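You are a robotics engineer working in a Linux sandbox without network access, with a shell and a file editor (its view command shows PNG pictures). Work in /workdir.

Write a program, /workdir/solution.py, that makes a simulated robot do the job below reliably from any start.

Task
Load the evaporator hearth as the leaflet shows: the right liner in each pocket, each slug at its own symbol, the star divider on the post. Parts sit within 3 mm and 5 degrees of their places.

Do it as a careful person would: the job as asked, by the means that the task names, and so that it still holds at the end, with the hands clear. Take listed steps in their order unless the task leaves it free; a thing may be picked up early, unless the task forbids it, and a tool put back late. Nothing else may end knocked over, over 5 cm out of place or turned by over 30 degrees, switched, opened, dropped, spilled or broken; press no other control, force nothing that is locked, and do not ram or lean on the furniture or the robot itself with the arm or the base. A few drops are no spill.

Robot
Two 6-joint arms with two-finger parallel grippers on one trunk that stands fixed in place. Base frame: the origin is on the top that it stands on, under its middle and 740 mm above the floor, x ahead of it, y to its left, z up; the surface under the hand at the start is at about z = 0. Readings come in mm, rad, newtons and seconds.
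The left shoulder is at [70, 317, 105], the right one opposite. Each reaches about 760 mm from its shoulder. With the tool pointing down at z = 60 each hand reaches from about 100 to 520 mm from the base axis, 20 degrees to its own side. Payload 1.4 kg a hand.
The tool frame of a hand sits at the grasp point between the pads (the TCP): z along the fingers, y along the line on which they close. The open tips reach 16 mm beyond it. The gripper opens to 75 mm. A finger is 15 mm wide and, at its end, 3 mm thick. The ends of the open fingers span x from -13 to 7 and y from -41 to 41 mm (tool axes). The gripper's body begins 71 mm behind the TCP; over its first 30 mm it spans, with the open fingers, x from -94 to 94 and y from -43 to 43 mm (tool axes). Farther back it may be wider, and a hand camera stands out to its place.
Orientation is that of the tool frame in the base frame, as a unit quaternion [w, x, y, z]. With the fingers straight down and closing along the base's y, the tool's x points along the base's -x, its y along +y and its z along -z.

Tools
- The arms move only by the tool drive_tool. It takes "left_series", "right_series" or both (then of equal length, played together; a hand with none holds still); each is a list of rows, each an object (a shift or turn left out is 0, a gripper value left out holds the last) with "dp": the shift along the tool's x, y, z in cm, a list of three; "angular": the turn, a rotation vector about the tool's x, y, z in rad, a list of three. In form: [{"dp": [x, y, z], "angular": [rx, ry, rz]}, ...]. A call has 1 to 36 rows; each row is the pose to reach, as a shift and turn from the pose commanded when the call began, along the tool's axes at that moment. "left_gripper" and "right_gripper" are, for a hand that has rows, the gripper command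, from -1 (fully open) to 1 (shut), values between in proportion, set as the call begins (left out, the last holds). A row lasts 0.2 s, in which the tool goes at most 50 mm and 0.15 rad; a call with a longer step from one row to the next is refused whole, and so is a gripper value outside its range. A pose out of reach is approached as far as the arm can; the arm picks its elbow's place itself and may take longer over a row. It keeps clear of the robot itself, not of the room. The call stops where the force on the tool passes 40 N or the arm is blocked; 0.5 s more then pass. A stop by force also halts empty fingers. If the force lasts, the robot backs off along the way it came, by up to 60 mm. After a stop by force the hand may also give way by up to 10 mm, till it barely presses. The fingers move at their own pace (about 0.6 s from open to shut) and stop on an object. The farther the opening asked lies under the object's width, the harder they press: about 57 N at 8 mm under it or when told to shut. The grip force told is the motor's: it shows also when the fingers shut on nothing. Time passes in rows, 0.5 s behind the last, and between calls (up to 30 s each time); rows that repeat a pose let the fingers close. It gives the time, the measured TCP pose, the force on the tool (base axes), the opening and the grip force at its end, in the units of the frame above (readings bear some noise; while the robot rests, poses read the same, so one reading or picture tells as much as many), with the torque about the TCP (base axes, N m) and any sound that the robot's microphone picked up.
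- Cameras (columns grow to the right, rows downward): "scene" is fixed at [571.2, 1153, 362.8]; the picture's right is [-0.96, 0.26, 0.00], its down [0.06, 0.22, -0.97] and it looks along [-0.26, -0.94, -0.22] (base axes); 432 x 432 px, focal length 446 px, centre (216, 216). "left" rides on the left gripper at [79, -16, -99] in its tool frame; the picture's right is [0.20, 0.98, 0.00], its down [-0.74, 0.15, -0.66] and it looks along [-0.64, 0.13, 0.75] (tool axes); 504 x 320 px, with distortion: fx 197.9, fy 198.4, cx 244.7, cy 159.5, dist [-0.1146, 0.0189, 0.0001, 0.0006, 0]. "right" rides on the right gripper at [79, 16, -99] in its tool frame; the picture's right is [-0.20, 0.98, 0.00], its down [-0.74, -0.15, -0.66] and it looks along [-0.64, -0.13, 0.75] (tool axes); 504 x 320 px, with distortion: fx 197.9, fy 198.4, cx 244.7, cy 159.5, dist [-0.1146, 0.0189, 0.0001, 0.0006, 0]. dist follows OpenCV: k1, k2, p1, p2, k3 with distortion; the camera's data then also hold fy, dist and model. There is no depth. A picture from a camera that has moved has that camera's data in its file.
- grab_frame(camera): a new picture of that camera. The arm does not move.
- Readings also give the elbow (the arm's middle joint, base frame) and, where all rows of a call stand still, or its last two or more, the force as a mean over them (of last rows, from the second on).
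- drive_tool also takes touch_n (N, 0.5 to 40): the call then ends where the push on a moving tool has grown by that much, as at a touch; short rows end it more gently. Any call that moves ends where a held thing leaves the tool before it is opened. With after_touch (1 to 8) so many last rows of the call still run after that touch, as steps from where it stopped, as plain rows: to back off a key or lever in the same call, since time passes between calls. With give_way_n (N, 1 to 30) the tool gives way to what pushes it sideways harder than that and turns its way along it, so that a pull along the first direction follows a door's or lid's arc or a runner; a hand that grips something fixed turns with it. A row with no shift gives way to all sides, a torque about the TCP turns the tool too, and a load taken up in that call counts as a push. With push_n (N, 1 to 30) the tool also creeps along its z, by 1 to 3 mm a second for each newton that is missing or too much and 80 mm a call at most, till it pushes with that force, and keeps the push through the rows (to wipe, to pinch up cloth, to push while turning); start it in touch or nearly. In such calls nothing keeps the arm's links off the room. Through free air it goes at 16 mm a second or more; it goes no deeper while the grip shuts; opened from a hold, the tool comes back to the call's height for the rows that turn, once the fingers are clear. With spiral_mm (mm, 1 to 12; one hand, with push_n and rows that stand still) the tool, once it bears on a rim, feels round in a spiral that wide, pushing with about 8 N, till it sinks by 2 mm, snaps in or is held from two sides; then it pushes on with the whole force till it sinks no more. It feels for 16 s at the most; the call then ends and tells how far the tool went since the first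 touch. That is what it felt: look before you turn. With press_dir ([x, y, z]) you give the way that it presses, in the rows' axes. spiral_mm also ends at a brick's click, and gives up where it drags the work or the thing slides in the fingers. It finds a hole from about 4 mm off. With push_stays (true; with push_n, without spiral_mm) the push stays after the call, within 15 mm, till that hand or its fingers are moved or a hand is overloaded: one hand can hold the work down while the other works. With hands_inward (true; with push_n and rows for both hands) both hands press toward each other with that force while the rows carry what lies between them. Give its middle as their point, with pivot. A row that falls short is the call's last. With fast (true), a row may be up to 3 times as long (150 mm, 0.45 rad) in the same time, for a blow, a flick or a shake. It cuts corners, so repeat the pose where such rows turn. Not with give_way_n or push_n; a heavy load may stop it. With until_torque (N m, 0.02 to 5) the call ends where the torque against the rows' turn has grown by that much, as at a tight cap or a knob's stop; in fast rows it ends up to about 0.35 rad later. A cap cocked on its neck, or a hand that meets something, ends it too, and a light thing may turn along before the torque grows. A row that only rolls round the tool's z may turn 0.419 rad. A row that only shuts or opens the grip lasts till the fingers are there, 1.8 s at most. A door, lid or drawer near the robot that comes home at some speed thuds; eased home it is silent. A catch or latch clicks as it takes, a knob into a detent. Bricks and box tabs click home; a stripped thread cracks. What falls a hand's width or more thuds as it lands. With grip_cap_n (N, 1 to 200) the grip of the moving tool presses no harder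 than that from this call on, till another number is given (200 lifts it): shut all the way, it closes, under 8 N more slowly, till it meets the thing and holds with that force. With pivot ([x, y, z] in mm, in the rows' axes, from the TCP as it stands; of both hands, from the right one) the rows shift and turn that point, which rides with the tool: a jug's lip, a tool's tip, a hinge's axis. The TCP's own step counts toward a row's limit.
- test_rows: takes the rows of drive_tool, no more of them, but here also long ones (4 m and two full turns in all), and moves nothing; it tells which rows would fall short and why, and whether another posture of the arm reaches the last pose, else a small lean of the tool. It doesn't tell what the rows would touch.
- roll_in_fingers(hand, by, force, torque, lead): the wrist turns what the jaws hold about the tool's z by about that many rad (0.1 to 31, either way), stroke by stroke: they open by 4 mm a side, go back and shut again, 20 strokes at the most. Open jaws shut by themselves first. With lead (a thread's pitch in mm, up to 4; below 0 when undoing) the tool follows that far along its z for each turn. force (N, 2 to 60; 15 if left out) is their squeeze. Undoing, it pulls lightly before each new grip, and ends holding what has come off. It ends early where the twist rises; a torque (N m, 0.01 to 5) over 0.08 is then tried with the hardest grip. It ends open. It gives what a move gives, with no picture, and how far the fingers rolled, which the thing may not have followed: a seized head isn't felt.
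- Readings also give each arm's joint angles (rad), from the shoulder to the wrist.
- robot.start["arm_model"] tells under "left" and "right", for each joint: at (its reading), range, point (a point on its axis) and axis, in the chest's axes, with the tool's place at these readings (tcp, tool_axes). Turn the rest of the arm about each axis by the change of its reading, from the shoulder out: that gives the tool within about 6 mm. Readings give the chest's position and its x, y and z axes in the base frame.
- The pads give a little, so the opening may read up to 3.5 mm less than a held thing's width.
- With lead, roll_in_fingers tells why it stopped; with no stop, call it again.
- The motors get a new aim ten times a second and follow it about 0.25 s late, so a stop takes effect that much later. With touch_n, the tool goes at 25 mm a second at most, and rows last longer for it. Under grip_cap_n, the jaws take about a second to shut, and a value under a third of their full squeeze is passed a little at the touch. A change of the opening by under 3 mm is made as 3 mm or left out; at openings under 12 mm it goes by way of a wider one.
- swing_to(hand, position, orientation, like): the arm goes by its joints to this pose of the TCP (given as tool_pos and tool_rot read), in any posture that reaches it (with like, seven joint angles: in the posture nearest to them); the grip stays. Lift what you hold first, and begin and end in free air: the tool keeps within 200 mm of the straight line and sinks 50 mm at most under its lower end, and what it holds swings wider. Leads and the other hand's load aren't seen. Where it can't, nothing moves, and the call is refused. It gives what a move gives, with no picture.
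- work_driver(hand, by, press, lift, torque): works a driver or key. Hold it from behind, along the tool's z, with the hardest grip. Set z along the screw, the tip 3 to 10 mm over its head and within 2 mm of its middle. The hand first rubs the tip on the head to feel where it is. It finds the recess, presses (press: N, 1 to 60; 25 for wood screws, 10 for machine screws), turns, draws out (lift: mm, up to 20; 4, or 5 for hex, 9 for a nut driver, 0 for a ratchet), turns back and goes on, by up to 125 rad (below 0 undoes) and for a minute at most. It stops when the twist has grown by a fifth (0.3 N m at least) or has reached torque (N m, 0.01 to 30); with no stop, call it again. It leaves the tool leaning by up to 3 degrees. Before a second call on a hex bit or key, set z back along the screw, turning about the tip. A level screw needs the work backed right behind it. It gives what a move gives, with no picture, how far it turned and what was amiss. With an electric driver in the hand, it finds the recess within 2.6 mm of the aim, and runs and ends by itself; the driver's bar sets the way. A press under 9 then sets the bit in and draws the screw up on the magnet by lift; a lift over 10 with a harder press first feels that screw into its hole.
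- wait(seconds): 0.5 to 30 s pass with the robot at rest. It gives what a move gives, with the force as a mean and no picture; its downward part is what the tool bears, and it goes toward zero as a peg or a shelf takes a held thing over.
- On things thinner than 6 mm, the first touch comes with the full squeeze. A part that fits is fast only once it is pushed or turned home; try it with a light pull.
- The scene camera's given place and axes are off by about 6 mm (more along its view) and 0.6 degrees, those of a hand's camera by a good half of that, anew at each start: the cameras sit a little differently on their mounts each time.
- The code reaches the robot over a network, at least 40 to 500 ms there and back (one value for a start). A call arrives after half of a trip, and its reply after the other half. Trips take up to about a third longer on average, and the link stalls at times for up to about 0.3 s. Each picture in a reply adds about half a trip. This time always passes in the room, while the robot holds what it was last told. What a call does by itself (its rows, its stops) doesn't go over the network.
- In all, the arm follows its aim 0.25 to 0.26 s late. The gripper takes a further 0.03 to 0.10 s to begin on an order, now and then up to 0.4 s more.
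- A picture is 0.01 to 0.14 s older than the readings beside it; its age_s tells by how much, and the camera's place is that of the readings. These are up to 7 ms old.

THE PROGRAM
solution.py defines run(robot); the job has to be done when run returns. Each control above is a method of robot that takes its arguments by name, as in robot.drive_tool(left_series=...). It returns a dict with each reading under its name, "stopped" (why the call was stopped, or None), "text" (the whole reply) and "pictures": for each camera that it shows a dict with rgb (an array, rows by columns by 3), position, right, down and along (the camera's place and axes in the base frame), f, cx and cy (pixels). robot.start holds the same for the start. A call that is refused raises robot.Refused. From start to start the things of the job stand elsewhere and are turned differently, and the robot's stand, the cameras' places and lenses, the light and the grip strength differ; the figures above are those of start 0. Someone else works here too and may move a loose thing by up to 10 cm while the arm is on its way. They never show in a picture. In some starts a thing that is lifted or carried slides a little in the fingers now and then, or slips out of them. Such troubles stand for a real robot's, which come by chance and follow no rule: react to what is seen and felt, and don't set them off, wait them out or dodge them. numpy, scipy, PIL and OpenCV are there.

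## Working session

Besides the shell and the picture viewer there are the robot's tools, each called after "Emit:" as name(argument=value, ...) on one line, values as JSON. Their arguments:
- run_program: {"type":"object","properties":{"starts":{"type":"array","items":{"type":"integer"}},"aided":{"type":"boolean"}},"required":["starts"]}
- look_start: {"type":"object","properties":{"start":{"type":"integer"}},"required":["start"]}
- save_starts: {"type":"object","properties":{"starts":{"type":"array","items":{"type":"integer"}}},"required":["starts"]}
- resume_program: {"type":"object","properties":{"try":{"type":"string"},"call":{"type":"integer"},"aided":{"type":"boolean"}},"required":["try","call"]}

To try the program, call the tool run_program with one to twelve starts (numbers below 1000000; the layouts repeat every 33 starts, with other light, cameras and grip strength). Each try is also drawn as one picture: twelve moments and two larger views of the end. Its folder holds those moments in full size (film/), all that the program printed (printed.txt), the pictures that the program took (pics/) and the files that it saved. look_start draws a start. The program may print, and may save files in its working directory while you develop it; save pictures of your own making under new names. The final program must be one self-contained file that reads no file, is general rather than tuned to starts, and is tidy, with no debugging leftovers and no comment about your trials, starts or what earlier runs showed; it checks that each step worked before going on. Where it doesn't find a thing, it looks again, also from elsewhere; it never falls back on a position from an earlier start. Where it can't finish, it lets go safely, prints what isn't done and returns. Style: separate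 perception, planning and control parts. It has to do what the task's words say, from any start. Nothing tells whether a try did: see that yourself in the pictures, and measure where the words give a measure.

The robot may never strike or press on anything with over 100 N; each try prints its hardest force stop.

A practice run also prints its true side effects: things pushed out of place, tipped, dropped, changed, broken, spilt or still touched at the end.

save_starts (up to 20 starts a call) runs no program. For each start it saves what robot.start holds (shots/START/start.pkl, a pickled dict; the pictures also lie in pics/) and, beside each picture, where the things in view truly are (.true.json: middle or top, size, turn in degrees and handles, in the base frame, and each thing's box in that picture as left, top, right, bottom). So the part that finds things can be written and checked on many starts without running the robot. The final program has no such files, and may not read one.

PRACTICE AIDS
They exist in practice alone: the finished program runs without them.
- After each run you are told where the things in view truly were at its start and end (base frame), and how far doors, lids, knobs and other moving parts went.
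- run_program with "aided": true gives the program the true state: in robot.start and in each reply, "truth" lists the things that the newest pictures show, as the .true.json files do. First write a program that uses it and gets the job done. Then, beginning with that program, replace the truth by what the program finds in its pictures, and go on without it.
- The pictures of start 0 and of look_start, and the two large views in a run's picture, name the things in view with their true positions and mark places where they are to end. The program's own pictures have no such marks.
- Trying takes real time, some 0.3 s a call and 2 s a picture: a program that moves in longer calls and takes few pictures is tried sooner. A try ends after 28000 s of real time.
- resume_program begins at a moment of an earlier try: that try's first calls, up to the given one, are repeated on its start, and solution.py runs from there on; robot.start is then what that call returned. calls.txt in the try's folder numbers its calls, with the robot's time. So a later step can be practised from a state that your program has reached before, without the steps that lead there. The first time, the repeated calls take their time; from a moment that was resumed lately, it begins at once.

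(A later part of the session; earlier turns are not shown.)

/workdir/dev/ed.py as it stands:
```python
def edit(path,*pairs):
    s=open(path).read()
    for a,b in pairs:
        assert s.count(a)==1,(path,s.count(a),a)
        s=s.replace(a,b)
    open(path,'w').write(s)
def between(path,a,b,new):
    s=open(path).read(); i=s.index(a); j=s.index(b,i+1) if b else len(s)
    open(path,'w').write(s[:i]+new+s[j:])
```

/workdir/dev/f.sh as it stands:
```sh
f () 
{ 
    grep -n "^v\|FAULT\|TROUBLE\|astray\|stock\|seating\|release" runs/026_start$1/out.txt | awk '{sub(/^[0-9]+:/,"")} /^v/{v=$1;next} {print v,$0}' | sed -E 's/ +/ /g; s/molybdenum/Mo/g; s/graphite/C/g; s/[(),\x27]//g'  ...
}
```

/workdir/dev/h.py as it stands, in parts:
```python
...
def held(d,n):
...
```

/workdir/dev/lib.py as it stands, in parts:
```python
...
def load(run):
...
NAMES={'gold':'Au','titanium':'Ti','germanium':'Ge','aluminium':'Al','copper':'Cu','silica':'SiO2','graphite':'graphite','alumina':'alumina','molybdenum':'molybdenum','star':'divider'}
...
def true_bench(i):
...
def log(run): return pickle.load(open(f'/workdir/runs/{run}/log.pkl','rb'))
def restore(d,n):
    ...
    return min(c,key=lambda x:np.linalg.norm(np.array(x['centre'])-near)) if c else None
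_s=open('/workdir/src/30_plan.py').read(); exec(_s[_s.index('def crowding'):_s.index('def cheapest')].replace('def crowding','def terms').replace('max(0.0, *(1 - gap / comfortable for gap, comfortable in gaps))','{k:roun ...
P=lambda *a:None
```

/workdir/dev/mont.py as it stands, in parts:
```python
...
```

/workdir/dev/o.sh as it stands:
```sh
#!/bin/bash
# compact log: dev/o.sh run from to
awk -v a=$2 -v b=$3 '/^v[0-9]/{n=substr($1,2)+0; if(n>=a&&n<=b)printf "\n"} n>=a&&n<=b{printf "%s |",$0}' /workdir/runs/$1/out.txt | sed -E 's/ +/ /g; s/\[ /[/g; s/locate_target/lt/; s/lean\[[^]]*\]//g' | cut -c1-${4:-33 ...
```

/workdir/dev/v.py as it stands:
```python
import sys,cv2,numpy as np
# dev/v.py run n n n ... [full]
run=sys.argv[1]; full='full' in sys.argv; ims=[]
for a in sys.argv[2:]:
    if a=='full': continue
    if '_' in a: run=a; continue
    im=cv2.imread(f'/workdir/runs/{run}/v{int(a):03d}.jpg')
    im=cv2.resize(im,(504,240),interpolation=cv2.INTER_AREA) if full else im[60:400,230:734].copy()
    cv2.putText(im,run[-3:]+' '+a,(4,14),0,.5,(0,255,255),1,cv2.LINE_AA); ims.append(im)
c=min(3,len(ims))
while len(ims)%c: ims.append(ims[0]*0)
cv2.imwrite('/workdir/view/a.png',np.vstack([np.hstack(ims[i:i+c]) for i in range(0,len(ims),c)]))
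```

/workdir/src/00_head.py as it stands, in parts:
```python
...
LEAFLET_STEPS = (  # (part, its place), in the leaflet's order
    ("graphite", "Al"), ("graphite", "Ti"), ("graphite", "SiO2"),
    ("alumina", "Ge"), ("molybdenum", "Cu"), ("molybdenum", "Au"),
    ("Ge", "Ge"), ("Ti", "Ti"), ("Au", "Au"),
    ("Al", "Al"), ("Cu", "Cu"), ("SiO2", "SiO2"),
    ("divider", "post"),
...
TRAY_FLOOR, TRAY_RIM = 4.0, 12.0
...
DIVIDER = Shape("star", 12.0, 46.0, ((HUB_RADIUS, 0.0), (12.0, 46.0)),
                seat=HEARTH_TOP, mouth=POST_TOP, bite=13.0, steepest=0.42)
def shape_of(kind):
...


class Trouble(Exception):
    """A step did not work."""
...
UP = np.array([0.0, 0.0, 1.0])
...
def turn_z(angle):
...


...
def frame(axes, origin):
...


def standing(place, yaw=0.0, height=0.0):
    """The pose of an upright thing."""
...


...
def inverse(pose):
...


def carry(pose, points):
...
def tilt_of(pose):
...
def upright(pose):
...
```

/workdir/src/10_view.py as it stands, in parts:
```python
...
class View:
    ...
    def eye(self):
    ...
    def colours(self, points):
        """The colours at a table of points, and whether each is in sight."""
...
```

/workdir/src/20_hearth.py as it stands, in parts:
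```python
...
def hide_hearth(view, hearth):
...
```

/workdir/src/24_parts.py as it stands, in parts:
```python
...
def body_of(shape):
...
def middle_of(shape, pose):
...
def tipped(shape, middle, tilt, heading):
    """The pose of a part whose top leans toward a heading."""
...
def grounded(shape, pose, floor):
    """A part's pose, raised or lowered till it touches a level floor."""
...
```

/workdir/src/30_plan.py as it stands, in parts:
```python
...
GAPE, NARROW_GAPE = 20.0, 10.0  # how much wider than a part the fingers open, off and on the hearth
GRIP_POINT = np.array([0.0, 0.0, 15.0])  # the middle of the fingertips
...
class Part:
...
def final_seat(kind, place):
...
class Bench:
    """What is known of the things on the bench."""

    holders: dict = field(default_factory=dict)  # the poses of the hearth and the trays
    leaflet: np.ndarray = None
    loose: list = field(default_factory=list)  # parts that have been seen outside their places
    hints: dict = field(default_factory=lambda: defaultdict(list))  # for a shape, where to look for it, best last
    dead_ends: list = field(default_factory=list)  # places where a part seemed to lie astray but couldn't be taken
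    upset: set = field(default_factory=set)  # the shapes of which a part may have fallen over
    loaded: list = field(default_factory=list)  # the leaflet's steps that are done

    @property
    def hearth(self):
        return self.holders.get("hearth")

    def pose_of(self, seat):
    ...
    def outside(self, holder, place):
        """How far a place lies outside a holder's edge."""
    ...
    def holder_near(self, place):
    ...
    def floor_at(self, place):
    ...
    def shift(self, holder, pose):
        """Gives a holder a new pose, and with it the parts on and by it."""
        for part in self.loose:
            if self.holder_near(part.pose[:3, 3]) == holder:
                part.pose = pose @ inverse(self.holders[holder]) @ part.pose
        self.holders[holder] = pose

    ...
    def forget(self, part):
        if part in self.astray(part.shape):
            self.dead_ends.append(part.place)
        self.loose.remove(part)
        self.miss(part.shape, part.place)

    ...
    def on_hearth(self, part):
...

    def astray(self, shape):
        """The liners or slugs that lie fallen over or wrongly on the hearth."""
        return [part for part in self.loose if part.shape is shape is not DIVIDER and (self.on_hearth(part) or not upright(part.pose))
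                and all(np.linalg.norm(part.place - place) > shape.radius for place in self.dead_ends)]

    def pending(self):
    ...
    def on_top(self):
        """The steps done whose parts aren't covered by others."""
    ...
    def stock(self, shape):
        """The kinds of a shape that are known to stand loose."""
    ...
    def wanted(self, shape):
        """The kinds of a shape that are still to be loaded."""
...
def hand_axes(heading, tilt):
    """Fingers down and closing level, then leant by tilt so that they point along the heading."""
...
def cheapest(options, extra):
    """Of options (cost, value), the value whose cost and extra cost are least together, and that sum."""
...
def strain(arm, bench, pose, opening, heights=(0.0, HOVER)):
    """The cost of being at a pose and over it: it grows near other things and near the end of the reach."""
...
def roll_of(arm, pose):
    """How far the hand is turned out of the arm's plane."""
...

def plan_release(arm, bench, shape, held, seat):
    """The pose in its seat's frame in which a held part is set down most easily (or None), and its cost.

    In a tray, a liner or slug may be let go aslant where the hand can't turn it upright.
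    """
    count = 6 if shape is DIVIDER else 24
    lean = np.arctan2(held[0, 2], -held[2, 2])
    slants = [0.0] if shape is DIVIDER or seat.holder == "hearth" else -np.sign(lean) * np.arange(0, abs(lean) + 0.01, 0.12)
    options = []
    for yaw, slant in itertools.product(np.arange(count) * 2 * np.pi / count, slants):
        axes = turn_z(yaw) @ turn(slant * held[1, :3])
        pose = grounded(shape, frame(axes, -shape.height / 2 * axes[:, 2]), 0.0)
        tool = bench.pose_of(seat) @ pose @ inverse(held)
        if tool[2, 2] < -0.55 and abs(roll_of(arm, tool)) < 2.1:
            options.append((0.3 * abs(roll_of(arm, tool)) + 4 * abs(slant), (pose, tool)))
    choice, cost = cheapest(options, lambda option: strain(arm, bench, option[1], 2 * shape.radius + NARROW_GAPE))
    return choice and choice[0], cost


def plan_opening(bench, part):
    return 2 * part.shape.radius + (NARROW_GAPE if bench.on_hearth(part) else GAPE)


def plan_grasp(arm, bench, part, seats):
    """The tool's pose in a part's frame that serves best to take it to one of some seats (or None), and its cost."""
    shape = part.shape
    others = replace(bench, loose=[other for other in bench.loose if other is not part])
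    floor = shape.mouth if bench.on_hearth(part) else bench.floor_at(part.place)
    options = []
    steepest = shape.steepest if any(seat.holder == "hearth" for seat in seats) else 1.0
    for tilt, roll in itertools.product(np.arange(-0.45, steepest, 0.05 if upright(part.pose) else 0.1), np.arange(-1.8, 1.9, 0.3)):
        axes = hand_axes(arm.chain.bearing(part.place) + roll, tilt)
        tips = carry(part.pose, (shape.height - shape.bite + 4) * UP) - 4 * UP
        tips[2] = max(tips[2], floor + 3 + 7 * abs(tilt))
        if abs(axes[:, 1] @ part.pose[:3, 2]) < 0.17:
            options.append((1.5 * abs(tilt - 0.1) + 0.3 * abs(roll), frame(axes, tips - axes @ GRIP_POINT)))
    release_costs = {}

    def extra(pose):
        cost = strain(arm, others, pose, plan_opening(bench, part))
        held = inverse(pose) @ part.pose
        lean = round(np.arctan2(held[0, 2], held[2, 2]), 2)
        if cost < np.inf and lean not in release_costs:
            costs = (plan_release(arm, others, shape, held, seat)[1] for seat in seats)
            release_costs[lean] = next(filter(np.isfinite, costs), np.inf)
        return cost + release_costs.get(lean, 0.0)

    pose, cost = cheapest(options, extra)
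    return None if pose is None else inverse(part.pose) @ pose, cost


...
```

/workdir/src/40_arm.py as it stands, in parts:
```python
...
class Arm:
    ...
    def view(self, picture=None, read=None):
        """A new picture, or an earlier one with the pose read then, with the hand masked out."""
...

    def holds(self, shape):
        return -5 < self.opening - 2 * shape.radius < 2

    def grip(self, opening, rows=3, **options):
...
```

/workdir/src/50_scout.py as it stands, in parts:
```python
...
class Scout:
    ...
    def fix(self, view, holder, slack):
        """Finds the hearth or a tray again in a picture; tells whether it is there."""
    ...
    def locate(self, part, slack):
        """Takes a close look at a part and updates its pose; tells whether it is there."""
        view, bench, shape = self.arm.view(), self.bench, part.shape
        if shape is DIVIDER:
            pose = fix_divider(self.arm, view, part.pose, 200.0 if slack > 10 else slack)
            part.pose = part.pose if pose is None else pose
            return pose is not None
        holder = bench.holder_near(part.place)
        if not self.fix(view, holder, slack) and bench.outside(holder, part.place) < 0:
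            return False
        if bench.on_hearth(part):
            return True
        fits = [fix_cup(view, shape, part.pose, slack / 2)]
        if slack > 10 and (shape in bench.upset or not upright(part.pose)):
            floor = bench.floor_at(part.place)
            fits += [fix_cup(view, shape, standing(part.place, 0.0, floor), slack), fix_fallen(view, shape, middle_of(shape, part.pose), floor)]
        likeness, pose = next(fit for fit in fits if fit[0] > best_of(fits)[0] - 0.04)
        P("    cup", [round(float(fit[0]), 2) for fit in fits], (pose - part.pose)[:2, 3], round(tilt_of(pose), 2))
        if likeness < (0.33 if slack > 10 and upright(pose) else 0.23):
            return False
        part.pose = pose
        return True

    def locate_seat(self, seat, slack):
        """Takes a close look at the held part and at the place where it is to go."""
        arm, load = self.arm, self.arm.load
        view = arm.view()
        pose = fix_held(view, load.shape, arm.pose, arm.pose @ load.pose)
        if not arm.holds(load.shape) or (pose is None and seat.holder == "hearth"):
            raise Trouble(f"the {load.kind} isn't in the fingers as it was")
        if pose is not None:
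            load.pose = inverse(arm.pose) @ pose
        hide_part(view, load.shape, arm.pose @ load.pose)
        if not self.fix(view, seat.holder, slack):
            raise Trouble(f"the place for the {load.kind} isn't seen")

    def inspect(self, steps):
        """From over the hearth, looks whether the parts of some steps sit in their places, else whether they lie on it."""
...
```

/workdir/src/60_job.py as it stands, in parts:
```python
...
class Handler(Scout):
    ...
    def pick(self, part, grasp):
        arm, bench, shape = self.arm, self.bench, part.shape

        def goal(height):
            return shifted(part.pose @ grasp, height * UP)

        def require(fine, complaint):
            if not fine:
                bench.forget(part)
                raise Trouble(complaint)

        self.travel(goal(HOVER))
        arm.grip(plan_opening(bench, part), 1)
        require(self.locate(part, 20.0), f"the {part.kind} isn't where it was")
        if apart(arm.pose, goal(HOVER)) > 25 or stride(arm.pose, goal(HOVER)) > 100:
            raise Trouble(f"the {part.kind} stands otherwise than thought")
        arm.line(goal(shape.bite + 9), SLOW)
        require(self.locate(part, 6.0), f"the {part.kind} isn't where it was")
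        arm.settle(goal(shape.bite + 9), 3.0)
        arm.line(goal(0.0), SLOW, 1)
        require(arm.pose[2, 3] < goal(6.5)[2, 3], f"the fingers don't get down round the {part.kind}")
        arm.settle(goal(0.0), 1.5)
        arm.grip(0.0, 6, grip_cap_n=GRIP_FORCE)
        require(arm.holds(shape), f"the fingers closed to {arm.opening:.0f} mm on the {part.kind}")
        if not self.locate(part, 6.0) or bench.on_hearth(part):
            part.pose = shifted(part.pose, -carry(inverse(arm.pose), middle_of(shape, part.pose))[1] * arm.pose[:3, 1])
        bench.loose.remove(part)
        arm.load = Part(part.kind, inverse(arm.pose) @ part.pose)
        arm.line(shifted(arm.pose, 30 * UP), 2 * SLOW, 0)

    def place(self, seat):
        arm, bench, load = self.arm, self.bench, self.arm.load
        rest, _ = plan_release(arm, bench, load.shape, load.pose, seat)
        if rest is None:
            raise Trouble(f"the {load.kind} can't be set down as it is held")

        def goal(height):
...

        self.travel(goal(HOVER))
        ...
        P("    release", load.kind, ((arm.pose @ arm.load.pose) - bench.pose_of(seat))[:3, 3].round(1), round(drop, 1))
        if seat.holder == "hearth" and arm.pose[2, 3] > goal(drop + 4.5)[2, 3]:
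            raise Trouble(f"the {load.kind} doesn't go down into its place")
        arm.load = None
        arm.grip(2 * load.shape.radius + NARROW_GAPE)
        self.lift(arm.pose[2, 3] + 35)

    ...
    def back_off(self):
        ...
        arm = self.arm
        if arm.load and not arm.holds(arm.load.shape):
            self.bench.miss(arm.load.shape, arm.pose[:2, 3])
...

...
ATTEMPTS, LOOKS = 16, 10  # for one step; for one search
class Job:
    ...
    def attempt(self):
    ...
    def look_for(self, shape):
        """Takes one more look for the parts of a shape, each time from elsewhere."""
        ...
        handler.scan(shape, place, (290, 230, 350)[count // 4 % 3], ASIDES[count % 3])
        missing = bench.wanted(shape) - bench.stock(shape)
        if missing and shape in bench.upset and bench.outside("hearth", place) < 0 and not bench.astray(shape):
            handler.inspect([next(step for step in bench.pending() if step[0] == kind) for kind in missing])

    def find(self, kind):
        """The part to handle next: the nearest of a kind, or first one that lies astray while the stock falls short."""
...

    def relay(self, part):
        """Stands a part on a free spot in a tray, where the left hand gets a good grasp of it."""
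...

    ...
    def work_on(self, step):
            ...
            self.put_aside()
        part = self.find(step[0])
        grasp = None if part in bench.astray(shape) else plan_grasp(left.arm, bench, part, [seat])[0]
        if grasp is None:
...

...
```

View /workdir/view/a.png

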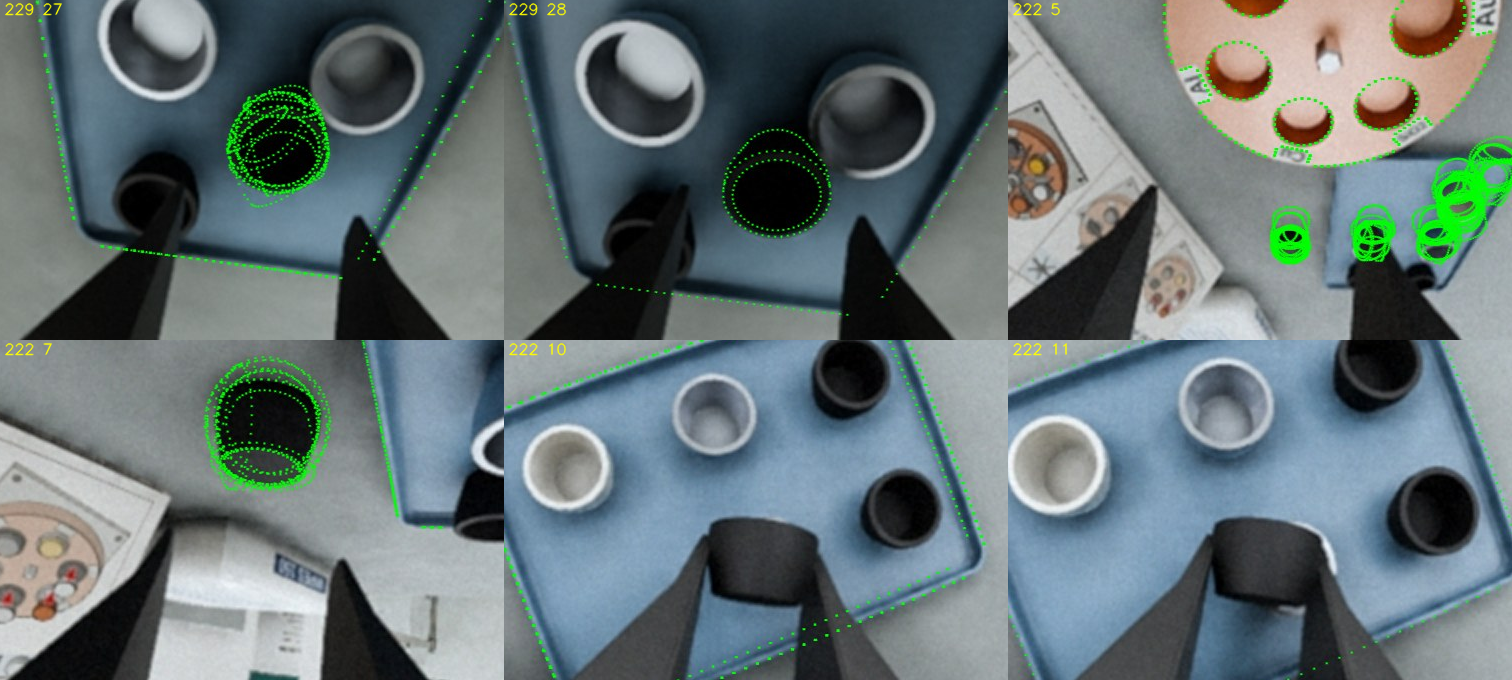

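```bash
cd /workdir && . dev/f.sh; f 229 52 84 | grep -v seating | head -24; echo; f 225 24 42 | grep -v seating | head -14
```

```text
v53 release Mo [ 0.5 -1.6 3.4] 3.0
v60 !! FAULT cock Mo [-8.8 4.5 0. ]
v64 astray 0.41 [26.3 45.1 67.5] 3.14
v64 TROUBLE the Mo doesnt sit in its place
v67 TROUBLE the left arm was stopped: stopped in row 4 left hand: the held thing left the tool; the commanded pose is now the measured one
v68 stock [] ODD
v72 astray 0.41 [26.5 45. 67.5] 3.14
v77 release Mo [-2.9 12.2 18.3] 1.0
v78 stock [C 451 347] ODD
v79 stock [C 458 339] ODD
v81 stock [C 449 350] ODD
v82 stock [liner 449 347] 
v82 TROUBLE the Mo isnt found
v83 stock [Al 138 56 Ge 275 77 SiO2 224 41 Au 174 6 Ti 189 91 Cu 239 128] 

v25 release C [-0.5 0. 2.2] 2.7
v29 !! FAULT drop alumina [370. 226.2 120.7]
v29 TROUBLE dropped
v30 stock [Mo 564 405 Mo 583 337] ODD
v34 astray 0.35 [-26. 45. 60.3] 0.65
v36 TROUBLE the fingers closed to 0 mm on the alumina
v37 stock [Mo 564 405 Mo 583 337] ODD
v41 astray 0.39 [-45.4 7.5 67.5] 0.0
```

```bash
cd /workdir && . dev/f.sh; f 229 61 72 | grep seating | sed -n '4p;5p;9p;10p'; f 230 12 20 | tail -5; python3 - <<'E'
exec(open('/workdir/dev/lib.py').read())
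for run,ns,k in (('026_start229',(64,72,82),'molyb'),('026_start225',(34,36,41),'alumina'),('026_start230',(18,19,20),'graph')):
    d=log(run)
    for n in ns: print(run,n,[(x['centre'],x.get('tilt',0)) for x in d['log'][n]['truth'] if x['name'].startswith(k) and x['centre'][2]>30])
E
python3 dev/v.py 026_start229 62 63 026_start225 32 36 026_start230 16 19
```

```text
v61 seating alumina [0.84]
v61 seating Mo [0.77]
v64 seating Mo [0.38 0.44 0.48 0.57]
v64 seating Mo [0.38 0.44 0.48 0.57]
v16 seating C [0.33 0.39 0.42 0.44]
v16 astray 0.45 [ 26. -45. 56.7] 0.35
v18 TROUBLE the fingers closed to 22 mm on the C
v19 stock [Mo 463 418 alumina 379 472 C 521 490 Mo 453 476] ODD
v20 seating C [0.45]
026_start229 64 [([331.0, 235.0, 59.0], 27), ([418.0, 211.0, 53.0], 0)]
026_start229 72 [([331.0, 235.0, 59.0], 27), ([418.0, 211.0, 53.0], 0)]
026_start229 82 [([331.0, 235.0, 53.0], 0), ([418.0, 211.0, 53.0], 0)]
026_start225 34 [([358.0, 228.0, 72.0], 20)]
026_start225 36 [([358.0, 228.0, 72.0], 20)]
026_start225 41 [([358.0, 228.0, 72.0], 20)]
026_start230 18 [([404.0, 161.0, 53.0], 0), ([382.0, 246.0, 62.0], 75)]
026_start230 19 [([404.0, 161.0, 53.0], 0), ([381.0, 246.0, 63.0], 98)]
026_start230 20 [([404.0, 161.0, 53.0], 0), ([381.0, 246.0, 63.0], 98)]
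```

View /workdir/view/a.png

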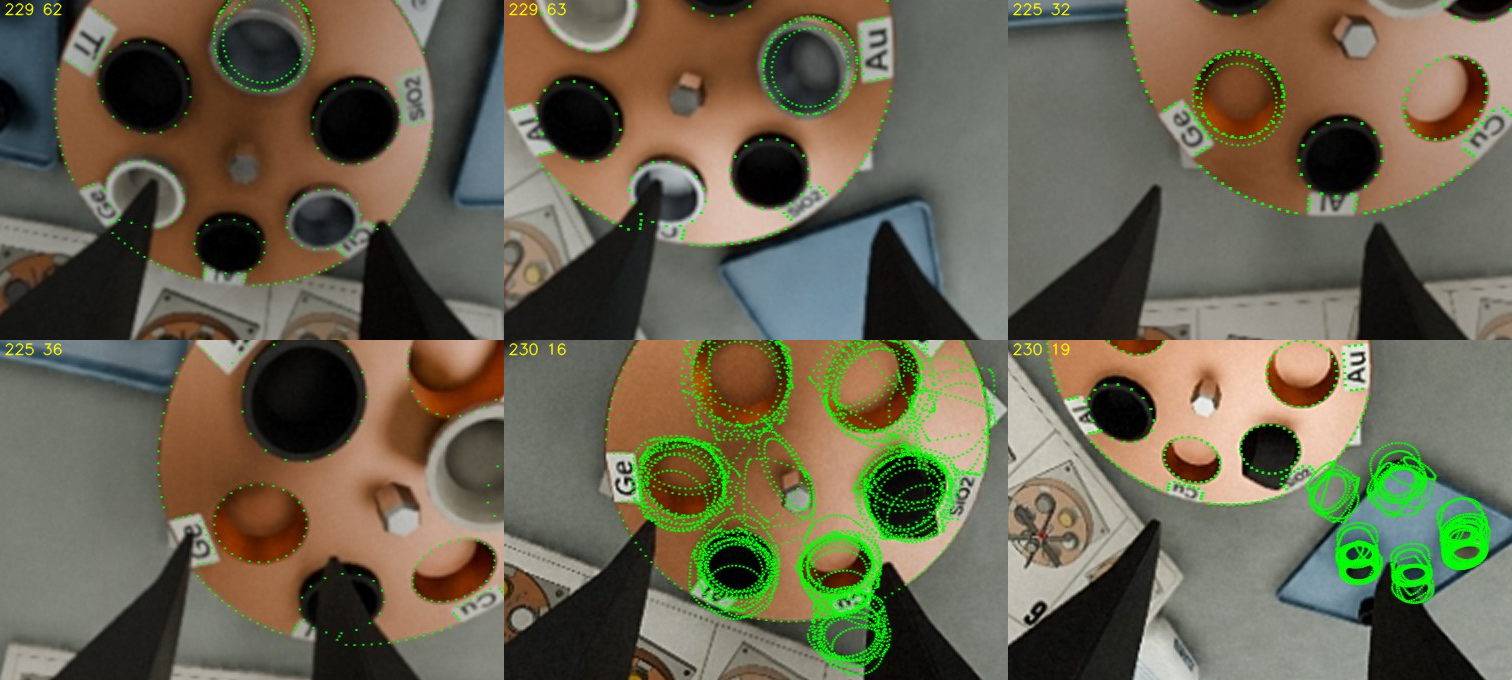

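```bash
cd /workdir && grep -n "closed to 0 mm on the Al" -B9 runs/026_start227/out.txt | sed -n 1,10p | cut -c1-150; . dev/f.sh; f 224 1 200 | grep -v seating | sed -n '5,16p'; python3 - <<'E'
exec(open('/workdir/dev/lib.py').read())
for run,k in (('026_start227','alumini'),('026_start224','graph')):
    d=log(run); last=None
    for n,e in enumerate(d['log']):
        t=[(x['centre'],x.get('tilt',0)) for x in e['truth'] if x['name'].startswith(k) and x['centre'][2]<30 and x['centre'][2]!=16]
        if t and (last is None or np.abs(np.subtract(t[0][0],last[0][0])).max()>4): print(run,n,t); last=t
E
```

```text
755-    level q0.82 s0.71 d[3.9 5.3] lean[-2.4  5.8] rise -1.0 
756-v191 t1375 inspect/look_at [427.6 157.3 124.7] tilt 0 roll -1 open 74.8 F [-8.4  3.6 -3.3]
757-    level q0.82 s0.59 d[-1.9 -3.3] lean[-2.   5.6] rise 0.6 
758-    seating Al [0.48, 0.49, 0.56, 0.62]
759-    astray 0.33 [-26.  -45.   63.3] 0.35
760-v192 t1382 pick/locate [415.1 201.6 126.2] tilt 9 roll 0 open 40.0 F [ 4.1 -1.   2.1]
761-    level q0.79 s0.62 d[2.5 4. ] lean[-1.8  5.8] rise -4.0 
762-v193 t1384 pick/locate [416.8 204.8 100. ] tilt 9 roll -0 open 40.0 F [ 0.3 -0.3  2.1]
763-    level q0.80 s0.61 d[-0.4  0.1] lean[-1.9  5.9] rise -3.2 
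764:   TROUBLE the fingers closed to 0 mm on the Al
v11 release C [ 0.6 -0.2 3.1] 3.2
v18 release C [-0.2 0. 4.1] 3.3
v22 !! FAULT drop C [373.6 207.3 121.5]
v22 TROUBLE dropped
v23 stock [alumina 398 311 liner 370 214 Mo 443 365 liner 488 317 FALLEN] ODD
v24 TROUBLE the liner isnt where it was
v25 stock [alumina 402 297 Mo 500 306 Mo 447 351] ODD
v26 stock [Mo 502 302 alumina 403 292 Mo 448 346] ODD
v27 stock [alumina 403 293 Mo 501 302 Mo 447 347] ODD
v28 stock [Mo 497 308 alumina 398 300 Mo 445 357 liner 370 205] ODD
v29 stock [C 365 212 Mo 497 308 alumina 398 300 Mo 445 357] 
v30 TROUBLE the C isnt where it was
026_start227 187 [([422.0, -11.0, 12.0], 180)]
026_start224 23 [([367.0, 204.0, 12.0], 0)]
026_start224 56 [([465.0, 277.0, 22.0], 75), ([367.0, 204.0, 12.0], 0)]
026_start224 65 [([367.0, 204.0, 12.0], 0)]
```

```bash
cd /workdir && dev/o.sh 026_start224 24 24 330; dev/o.sh 026_start224 30 30 330; . dev/f.sh; f 227 187 215 | grep -v seating | head -9; python3 dev/v.py 026_start224 23 24 25 29 30 31
```

```text
v24 t198 pick/locate [493.4 320. 74.3] tilt 9 roll 17 open 57.1 F [0. -0.6 2.1] | level q0.82 s0.57 d[-2.3 7.7]  rise 1.5 | cup [0.15, 0.3, 0.16] [26.9 -17.3] 0.0 | TROUBLE the liner isn't where it was |


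v30 t247 pick/locate [364.9 211.5 72.7] tilt 6 roll 69 open 57.1 F [-0.9 0.1 1.5] | level q0.61 s0.46 d[4.9 -2.6]  rise 2.4 [1.2s] | cup [0.22, 0.22, 0.13] [0.3 -0. ] 0.0 | TROUBLE the graphite isn't where it was |

v187 stock [SiO2 178 70 Cu 155 155] ODD
v191 astray 0.33 [-26. -45. 63.3] 0.35
v193 TROUBLE the fingers closed to 0 mm on the Al
v194 stock [SiO2 178 70 Cu 155 155] ODD
v198 astray 0.29 [-26. -45. 68.7] 0.65
v200 TROUBLE the fingers closed to 0 mm on the Al
v201 stock [SiO2 178 70 Cu 155 155] ODD
v205 astray 0.35 [-26. -45. 66.4] 0.52
v207 TROUBLE the fingers closed to 0 mm on the Al
```

View /workdir/view/a.png

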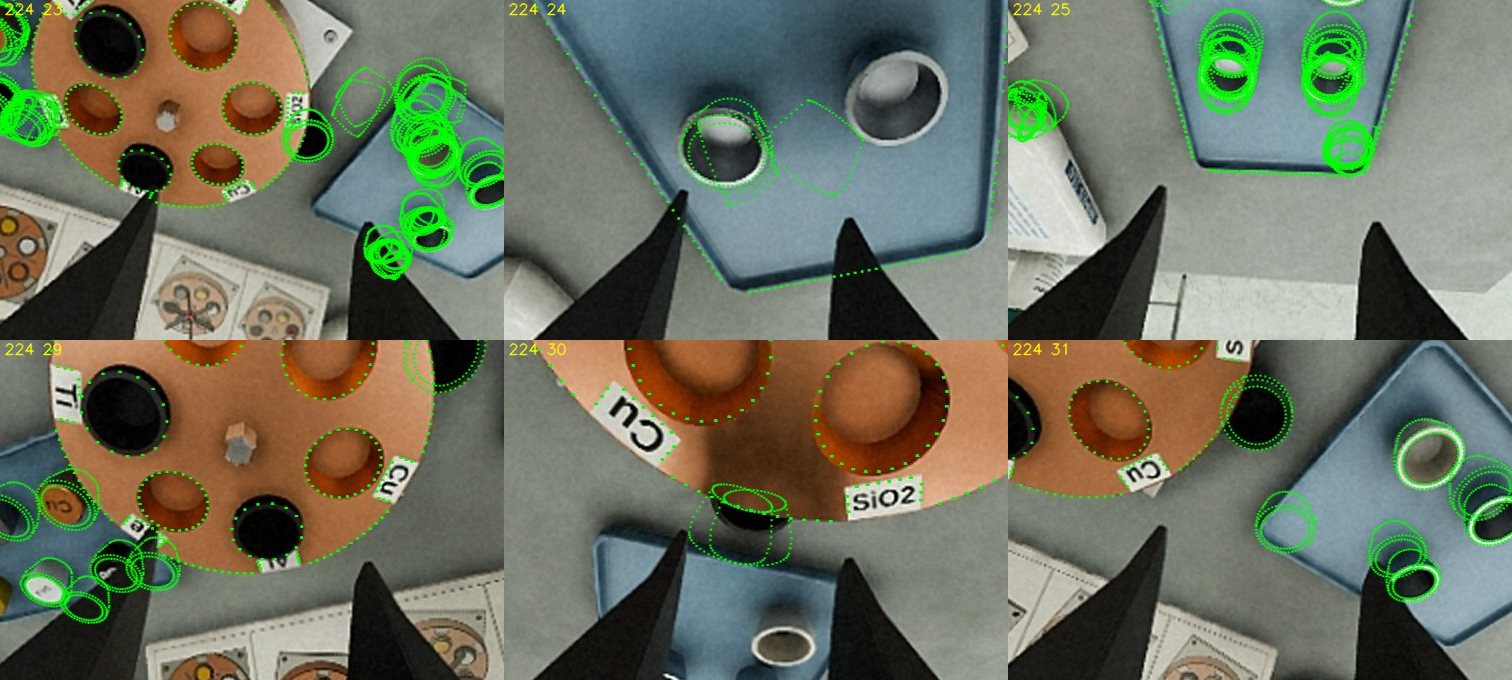

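```bash
cd /workdir && cp -r src /workdir/src_v24 && cat > dev/q.py <<'E'
import sys; sys.path.insert(0,'/workdir/dev')
from ed import *
edit('src/30_plan.py',
('# places where a part seemed to lie astray but couldn\'t be taken','# parts that seemed to lie astray but couldn\'t be taken'),
('''        for part in self.loose:
            if self.holder_near(part.pose''','''        for part in self.loose + self.dead_ends:
            if self.holder_near(part.pose'''),
('self.dead_ends.append(part.place)','self.dead_ends.append(part)'),
('''        """The liners or slugs that lie fallen over or wrongly on the hearth."""
        return [part for part in self.loose if part.shape is shape is not DIVIDER and (self.on_hearth(part) or not upright(part.pose))
                and all(np.linalg.norm(part.place - place) > shape.radius for place in self.dead_ends)]
''','''        """The liners or slugs that lie fallen over, or wrongly on or close by the hearth."""
        return [part for part in self.loose if part.shape is shape is not DIVIDER and (self.by_hearth(part) or not upright(part.pose))
                and sum(np.linalg.norm(part.place - other.place) < 1.5 * shape.radius for other in self.dead_ends) < 2]
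'''),
('''    def astray(self''','''    def by_hearth(self, part):
        """Whether a part is so near to the hearth that this may hide it from the hand's camera."""
        return self.outside("hearth", part.place) < 35 and self.floor_at(part.place) != TRAY_FLOOR

    def astray(self'''))
between('src/30_plan.py','def plan_release(','def plan_opening','''def plan_release(arm, bench, shape, held, seat):
    """The pose in its seat's frame in which a held part is set down most easily (or None), and its cost.

    In a tray, a liner or slug may be let go aslant where the hand can't turn it upright.
    """
    count = 6 if shape is DIVIDER else 24
    attitudes = [np.eye(3)] if abs(held[1, 2]) < 0.3 else []
    if shape is not DIVIDER and seat.holder != "hearth":
        attitudes += [hand_axes(0.0, tilt) @ held[:3, :3] for tilt in np.arange(-0.96, 1.0, 0.12)]
    options = []
    for yaw, attitude in itertools.product(np.arange(count) * 2 * np.pi / count, attitudes):
        axes = turn_z(yaw) @ attitude
        pose = grounded(shape, frame(axes, -shape.height / 2 * axes[:, 2]), 0.0)
        tool = bench.pose_of(seat) @ pose @ inverse(held)
        if tool[2, 2] < -0.55 and abs(roll_of(arm, tool)) < 2.1:
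            options.append((0.3 * abs(roll_of(arm, tool)) + 4 * tilt_of(pose), (pose, tool)))
    choice, cost = cheapest(options, lambda option: strain(arm, bench, option[1], 2 * shape.radius + NARROW_GAPE))
    return choice and choice[0], cost


''')
edit('src/30_plan.py',('''        tips = carry(part.pose, (shape.height - shape.bite + 4) * UP) - 4 * UP
        tips[2] = max(tips[2], floor + 3 + 7 * abs(tilt))
        if abs(axes[:, 1] @ part.pose[:3, 2]) < 0.17:
            options.append((1.5 * abs(tilt - 0.1) + 0.3 * abs(roll), frame(axes, tips - axes @ GRIP_POINT)))
''','''        lengthwise = abs(axes[:, 1] @ part.pose[:3, 2])  # a lying part can be taken by its ends too
        tips = carry(part.pose, (shape.height / 2 if lengthwise > 0.93 else shape.height - shape.bite + 4) * UP) - 4 * UP
        tips[2] = max(tips[2], floor + 3 + 7 * abs(tilt))
        if not 0.17 < lengthwise <= 0.93:
            options.append((1.5 * abs(tilt - 0.1) + 0.3 * abs(roll), frame(axes, tips - axes @ GRIP_POINT)))
'''),
('lean = round(np.arctan2(held[0, 2], held[2, 2]), 2)','lean = round(np.arctan2(held[0, 2], held[2, 2]), 2) if abs(held[1, 2]) < 0.3 else None'))
edit('src/40_arm.py',('''    def holds(self, shape):
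        return -5 < self.opening - 2 * shape.radius < 2
''','''    def holds(self, shape, anyhow=False):
        """Whether the opening fits a part's girth, or also its height."""
        return (min(shape.height, 2 * shape.radius) if anyhow else 2 * shape.radius) - 5 < self.opening < 2 * shape.radius + 2
'''))
edit('src/50_scout.py',('''        if bench.on_hearth(part):
            return True
''','''        if bench.by_hearth(part):
            hide_hearth(view, bench.hearth)
            if bench.on_hearth(part) or view.colours(carry(part.pose, body_of(shape))[None])[1].mean() < 0.6:
                return True
'''),
('if not arm.holds(load.shape) or (pose is None','if not arm.holds(load.shape, seat.holder != "hearth") or (pose is None'))
edit('src/60_job.py',('''        require(arm.holds(shape), f"the fingers closed to {arm.opening:.0f} mm on the {part.kind}")
        if not self.locate(part, 6.0) or bench.on_hearth(part):
''','''        require(arm.holds(shape, part in bench.astray(shape)), f"the fingers closed to {arm.opening:.0f} mm on the {part.kind}")
        if not arm.holds(shape):
            part.pose = tipped(shape, middle_of(shape, part.pose), np.pi / 2, np.arctan2(arm.pose[1, 1], arm.pose[0, 1]))
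        if bench.by_hearth(part) or not arm.holds(shape) or not self.locate(part, 6.0):
'''),
('''        if seat.holder == "hearth" and arm.pose[2, 3] > goal(drop + 4.5)[2, 3]:
''','''        if seat.holder != "hearth" and arm.pose[2, 3] > goal(drop + 15)[2, 3] and load.shape is not DIVIDER:
            bench.loose.append(Part(load.shape.name, bench.pose_of(seat)))
            raise Trouble(f"something stands where the {load.kind} was to go")
        if seat.holder == "hearth" and arm.pose[2, 3] > goal(drop + 4.5)[2, 3]:
'''),
('''        arm.grip(2 * load.shape.radius + NARROW_GAPE)
''','''        arm.grip(2 * load.shape.radius + NARROW_GAPE)
'''),
('if arm.load and not arm.holds(arm.load.shape):','if arm.load and not arm.holds(arm.load.shape, anyhow=True):'),
('''        missing = bench.wanted(shape) - bench.stock(shape)
        if missing and shape in bench.upset and bench.outside("hearth", place) < 0 and not bench.astray(shape):
            handler.inspect([next(step for step in bench.pending() if step[0] == kind) for kind in missing])
''','''        missing = bench.wanted(shape) - bench.stock(shape)
        if missing and shape in bench.upset and bench.outside("hearth", place) < 0 and not bench.astray(shape):
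            handler.inspect([next(step for step in bench.pending() if step[0] == kind) for kind in missing] + bench.on_top())
'''))
between('src/60_job.py','    def find(','    def relay(','''    def take_stock(self, shape):
        """Looks for the parts of a shape until all are found, or all but one that lies astray."""
        bench = self.bench
        for count in range(LOOKS):
            missing = (bench.wanted(shape) - bench.stock(shape)).total()
            if bench.stock(shape) == bench.wanted(shape) or (bench.astray(shape) and (missing < 2 or count > 2)):
                return
            with self.attempt():
                self.look_for(shape)

    def choose(self, kind):
        """The part to handle next: the nearest of a kind, or first one that lies astray."""
        bench, shape = self.bench, shape_of(kind)
        astray = [part for part in bench.astray(shape) if part.known or bench.stock(shape) != bench.wanted(shape)]
        if astray:
            return astray[0]
        if not 0 < bench.stock(shape)[kind] <= bench.wanted(shape)[kind]:
            raise Trouble(f"the {kind} isn't found")
        return min((part for part in bench.loose if part.kind == kind),
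                   key=lambda part: np.linalg.norm(part.place - self.left.arm.chain.foot))

''')
edit('src/60_job.py',('''        part = self.find(step[0])
        grasp = None if part in bench.astray(shape) else''','''        self.take_stock(shape)
        if bench.pending()[:1] != [step]:
            return
        part = self.choose(step[0])
        grasp = None if part in bench.astray(shape) else'''))
E
python3 dev/q.py; cat > dev/t7.py <<'E'
# collect on-hearth search cases: groups of inspect views with truth
exec(open('/workdir/dev/lib.py').read())
def one(run):
    d=log(run); out=[]; L=d['log']; seen=Counter()
    for n,e in enumerate(L):
        if not e['truth'] or 'holders' not in e or not e['tag'].endswith('/inspect'): continue
        m=n+1
        while m<len(L) and L[m]['tag'].split('/')[0] in ('inspect','search_hearth','view_hearth'): m+=1
        if m-n<4: continue
        views=[]
        for k in range(m-3,m):
            J,A,v,_=restore(d,k); b=J.bench
            if J.left.fix(v,'hearth',20.): v.pose=inverse(b.hearth)@v.pose; views.append(v)
        i=int(run.split('start')[1])%33; H=standing((297.3,127.3),np.radians(135)) if i in (8,11,17,26) else true_bench(i).hearth
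        T=[(NAMES[x['name'].split()[0]],carry(inverse(H),x['centre']),x.get('tilt',0)) for x in L[m-1]['truth'] if x['name'].endswith(('liner','slug'))]
        T=[t for t in T if np.linalg.norm(t[1][:2])<90 and t[1][2]>40]
        loaded=[s for s in LEAFLET_STEPS[:-1] if any(t[0]==s[0] and t[2]<6 and np.linalg.norm(t[1]-middle_of(shape_of(s[0]),final_seat(*s).pose))<3 for t in T)]
        odd=[t for t in T if not any(t[0]==s[0] and np.linalg.norm(t[1]-middle_of(shape_of(s[0]),final_seat(*s).pose))<3 for s in loaded)]
        step=next(s for s in LEAFLET_STEPS if s not in loaded)
        if step[0]=='divider' or len(views)<3: continue
        key=(step,tuple(np.round(odd[0][1]/4)) if odd else None); seen[key]+=1
        if seen[key]<=2: out.append(dict(run=run,n=m-1,views=views,loaded=loaded,step=step,kind=odd[0][0] if odd else step[0],odd=odd[0] if odd else None))
    return out
import multiprocessing as mp
cv2.setNumThreads(1)
with mp.Pool(2) as p: R=sum(p.map(one,[x.split('/')[-2] for x in sorted(glob.glob('/workdir/runs/0[2-9]*/log.pkl'))],1),[])
pickle.dump(R,open('/workdir/dev/t7.pkl','wb'))
print(len(R),sum(r['odd'] is not None for r in R))
print(*[(r['kind'][:4],*r['odd'][1].astype(int).tolist(),r['odd'][2]) for r in R if r['odd']])
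E
OMP_NUM_THREADS=1 timeout 560 python3 dev/t7.py; grep -n "def unhidden" -A12 src/*.py | cut -d- -f3- ; grep -n "def warmth" -A4 src/*.py | cut -d- -f3-
```

```text
27 15
('Ti', 12, 43, 76, 0) ('grap', -23, -23, 68, 0) ('SiO2', 14, -53, 76, 0) ('alum', 28, -14, 72, 20) ('alum', 28, -14, 72, 20) ('moly', -25, -45, 71, 2) ('moly', -25, -45, 71, 2) ('grap', -46, -29, 68, 0) ('moly', 52, 0, 59, 27) ('moly', 52, 0, 59, 27) ('Ti', 24, 46, 53, 0) ('Ti', 24, 46, 53, 0) ('Au', 53, -13, 76, 0) ('grap', 24, -43, 62, 75) ('grap', 24, -43, 63, 98)
src/15_plan_view.py:59:def unhidden(outline, eye, drums):
    """The points of an outline that no upright drum (x, y, radius, top) hides from the eye."""
    for x, y, radius, top in drums:
        start, height = outline[:, :2] - (x, y), outline[:, 2]
        way = (eye[:2] - outline[:, :2]) * ((top - height) / (eye[2] - height))[:, None]
        share = np.clip(-np.sum(start * way, axis=1) / (np.sum(way * way, axis=1) + 1e-9), 0, 1)
        outline = outline[(height > top - 0.5) | (np.linalg.norm(start + share[:, None] * way, axis=1) > radius + 1.5)]
    return outline


def level(arm, view, pose, outline, slack):
    """Fits the outline of a thing that stands on the bench and learns the hand's height and lean from it.

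src/15_plan_view.py:9:def warmth(colours):
    """Above 0 for copper, below 0 for the blue of the trays."""
    return (colours[..., 0] - colours[..., 2]) / (colours.sum(-1) + 0.15)
```

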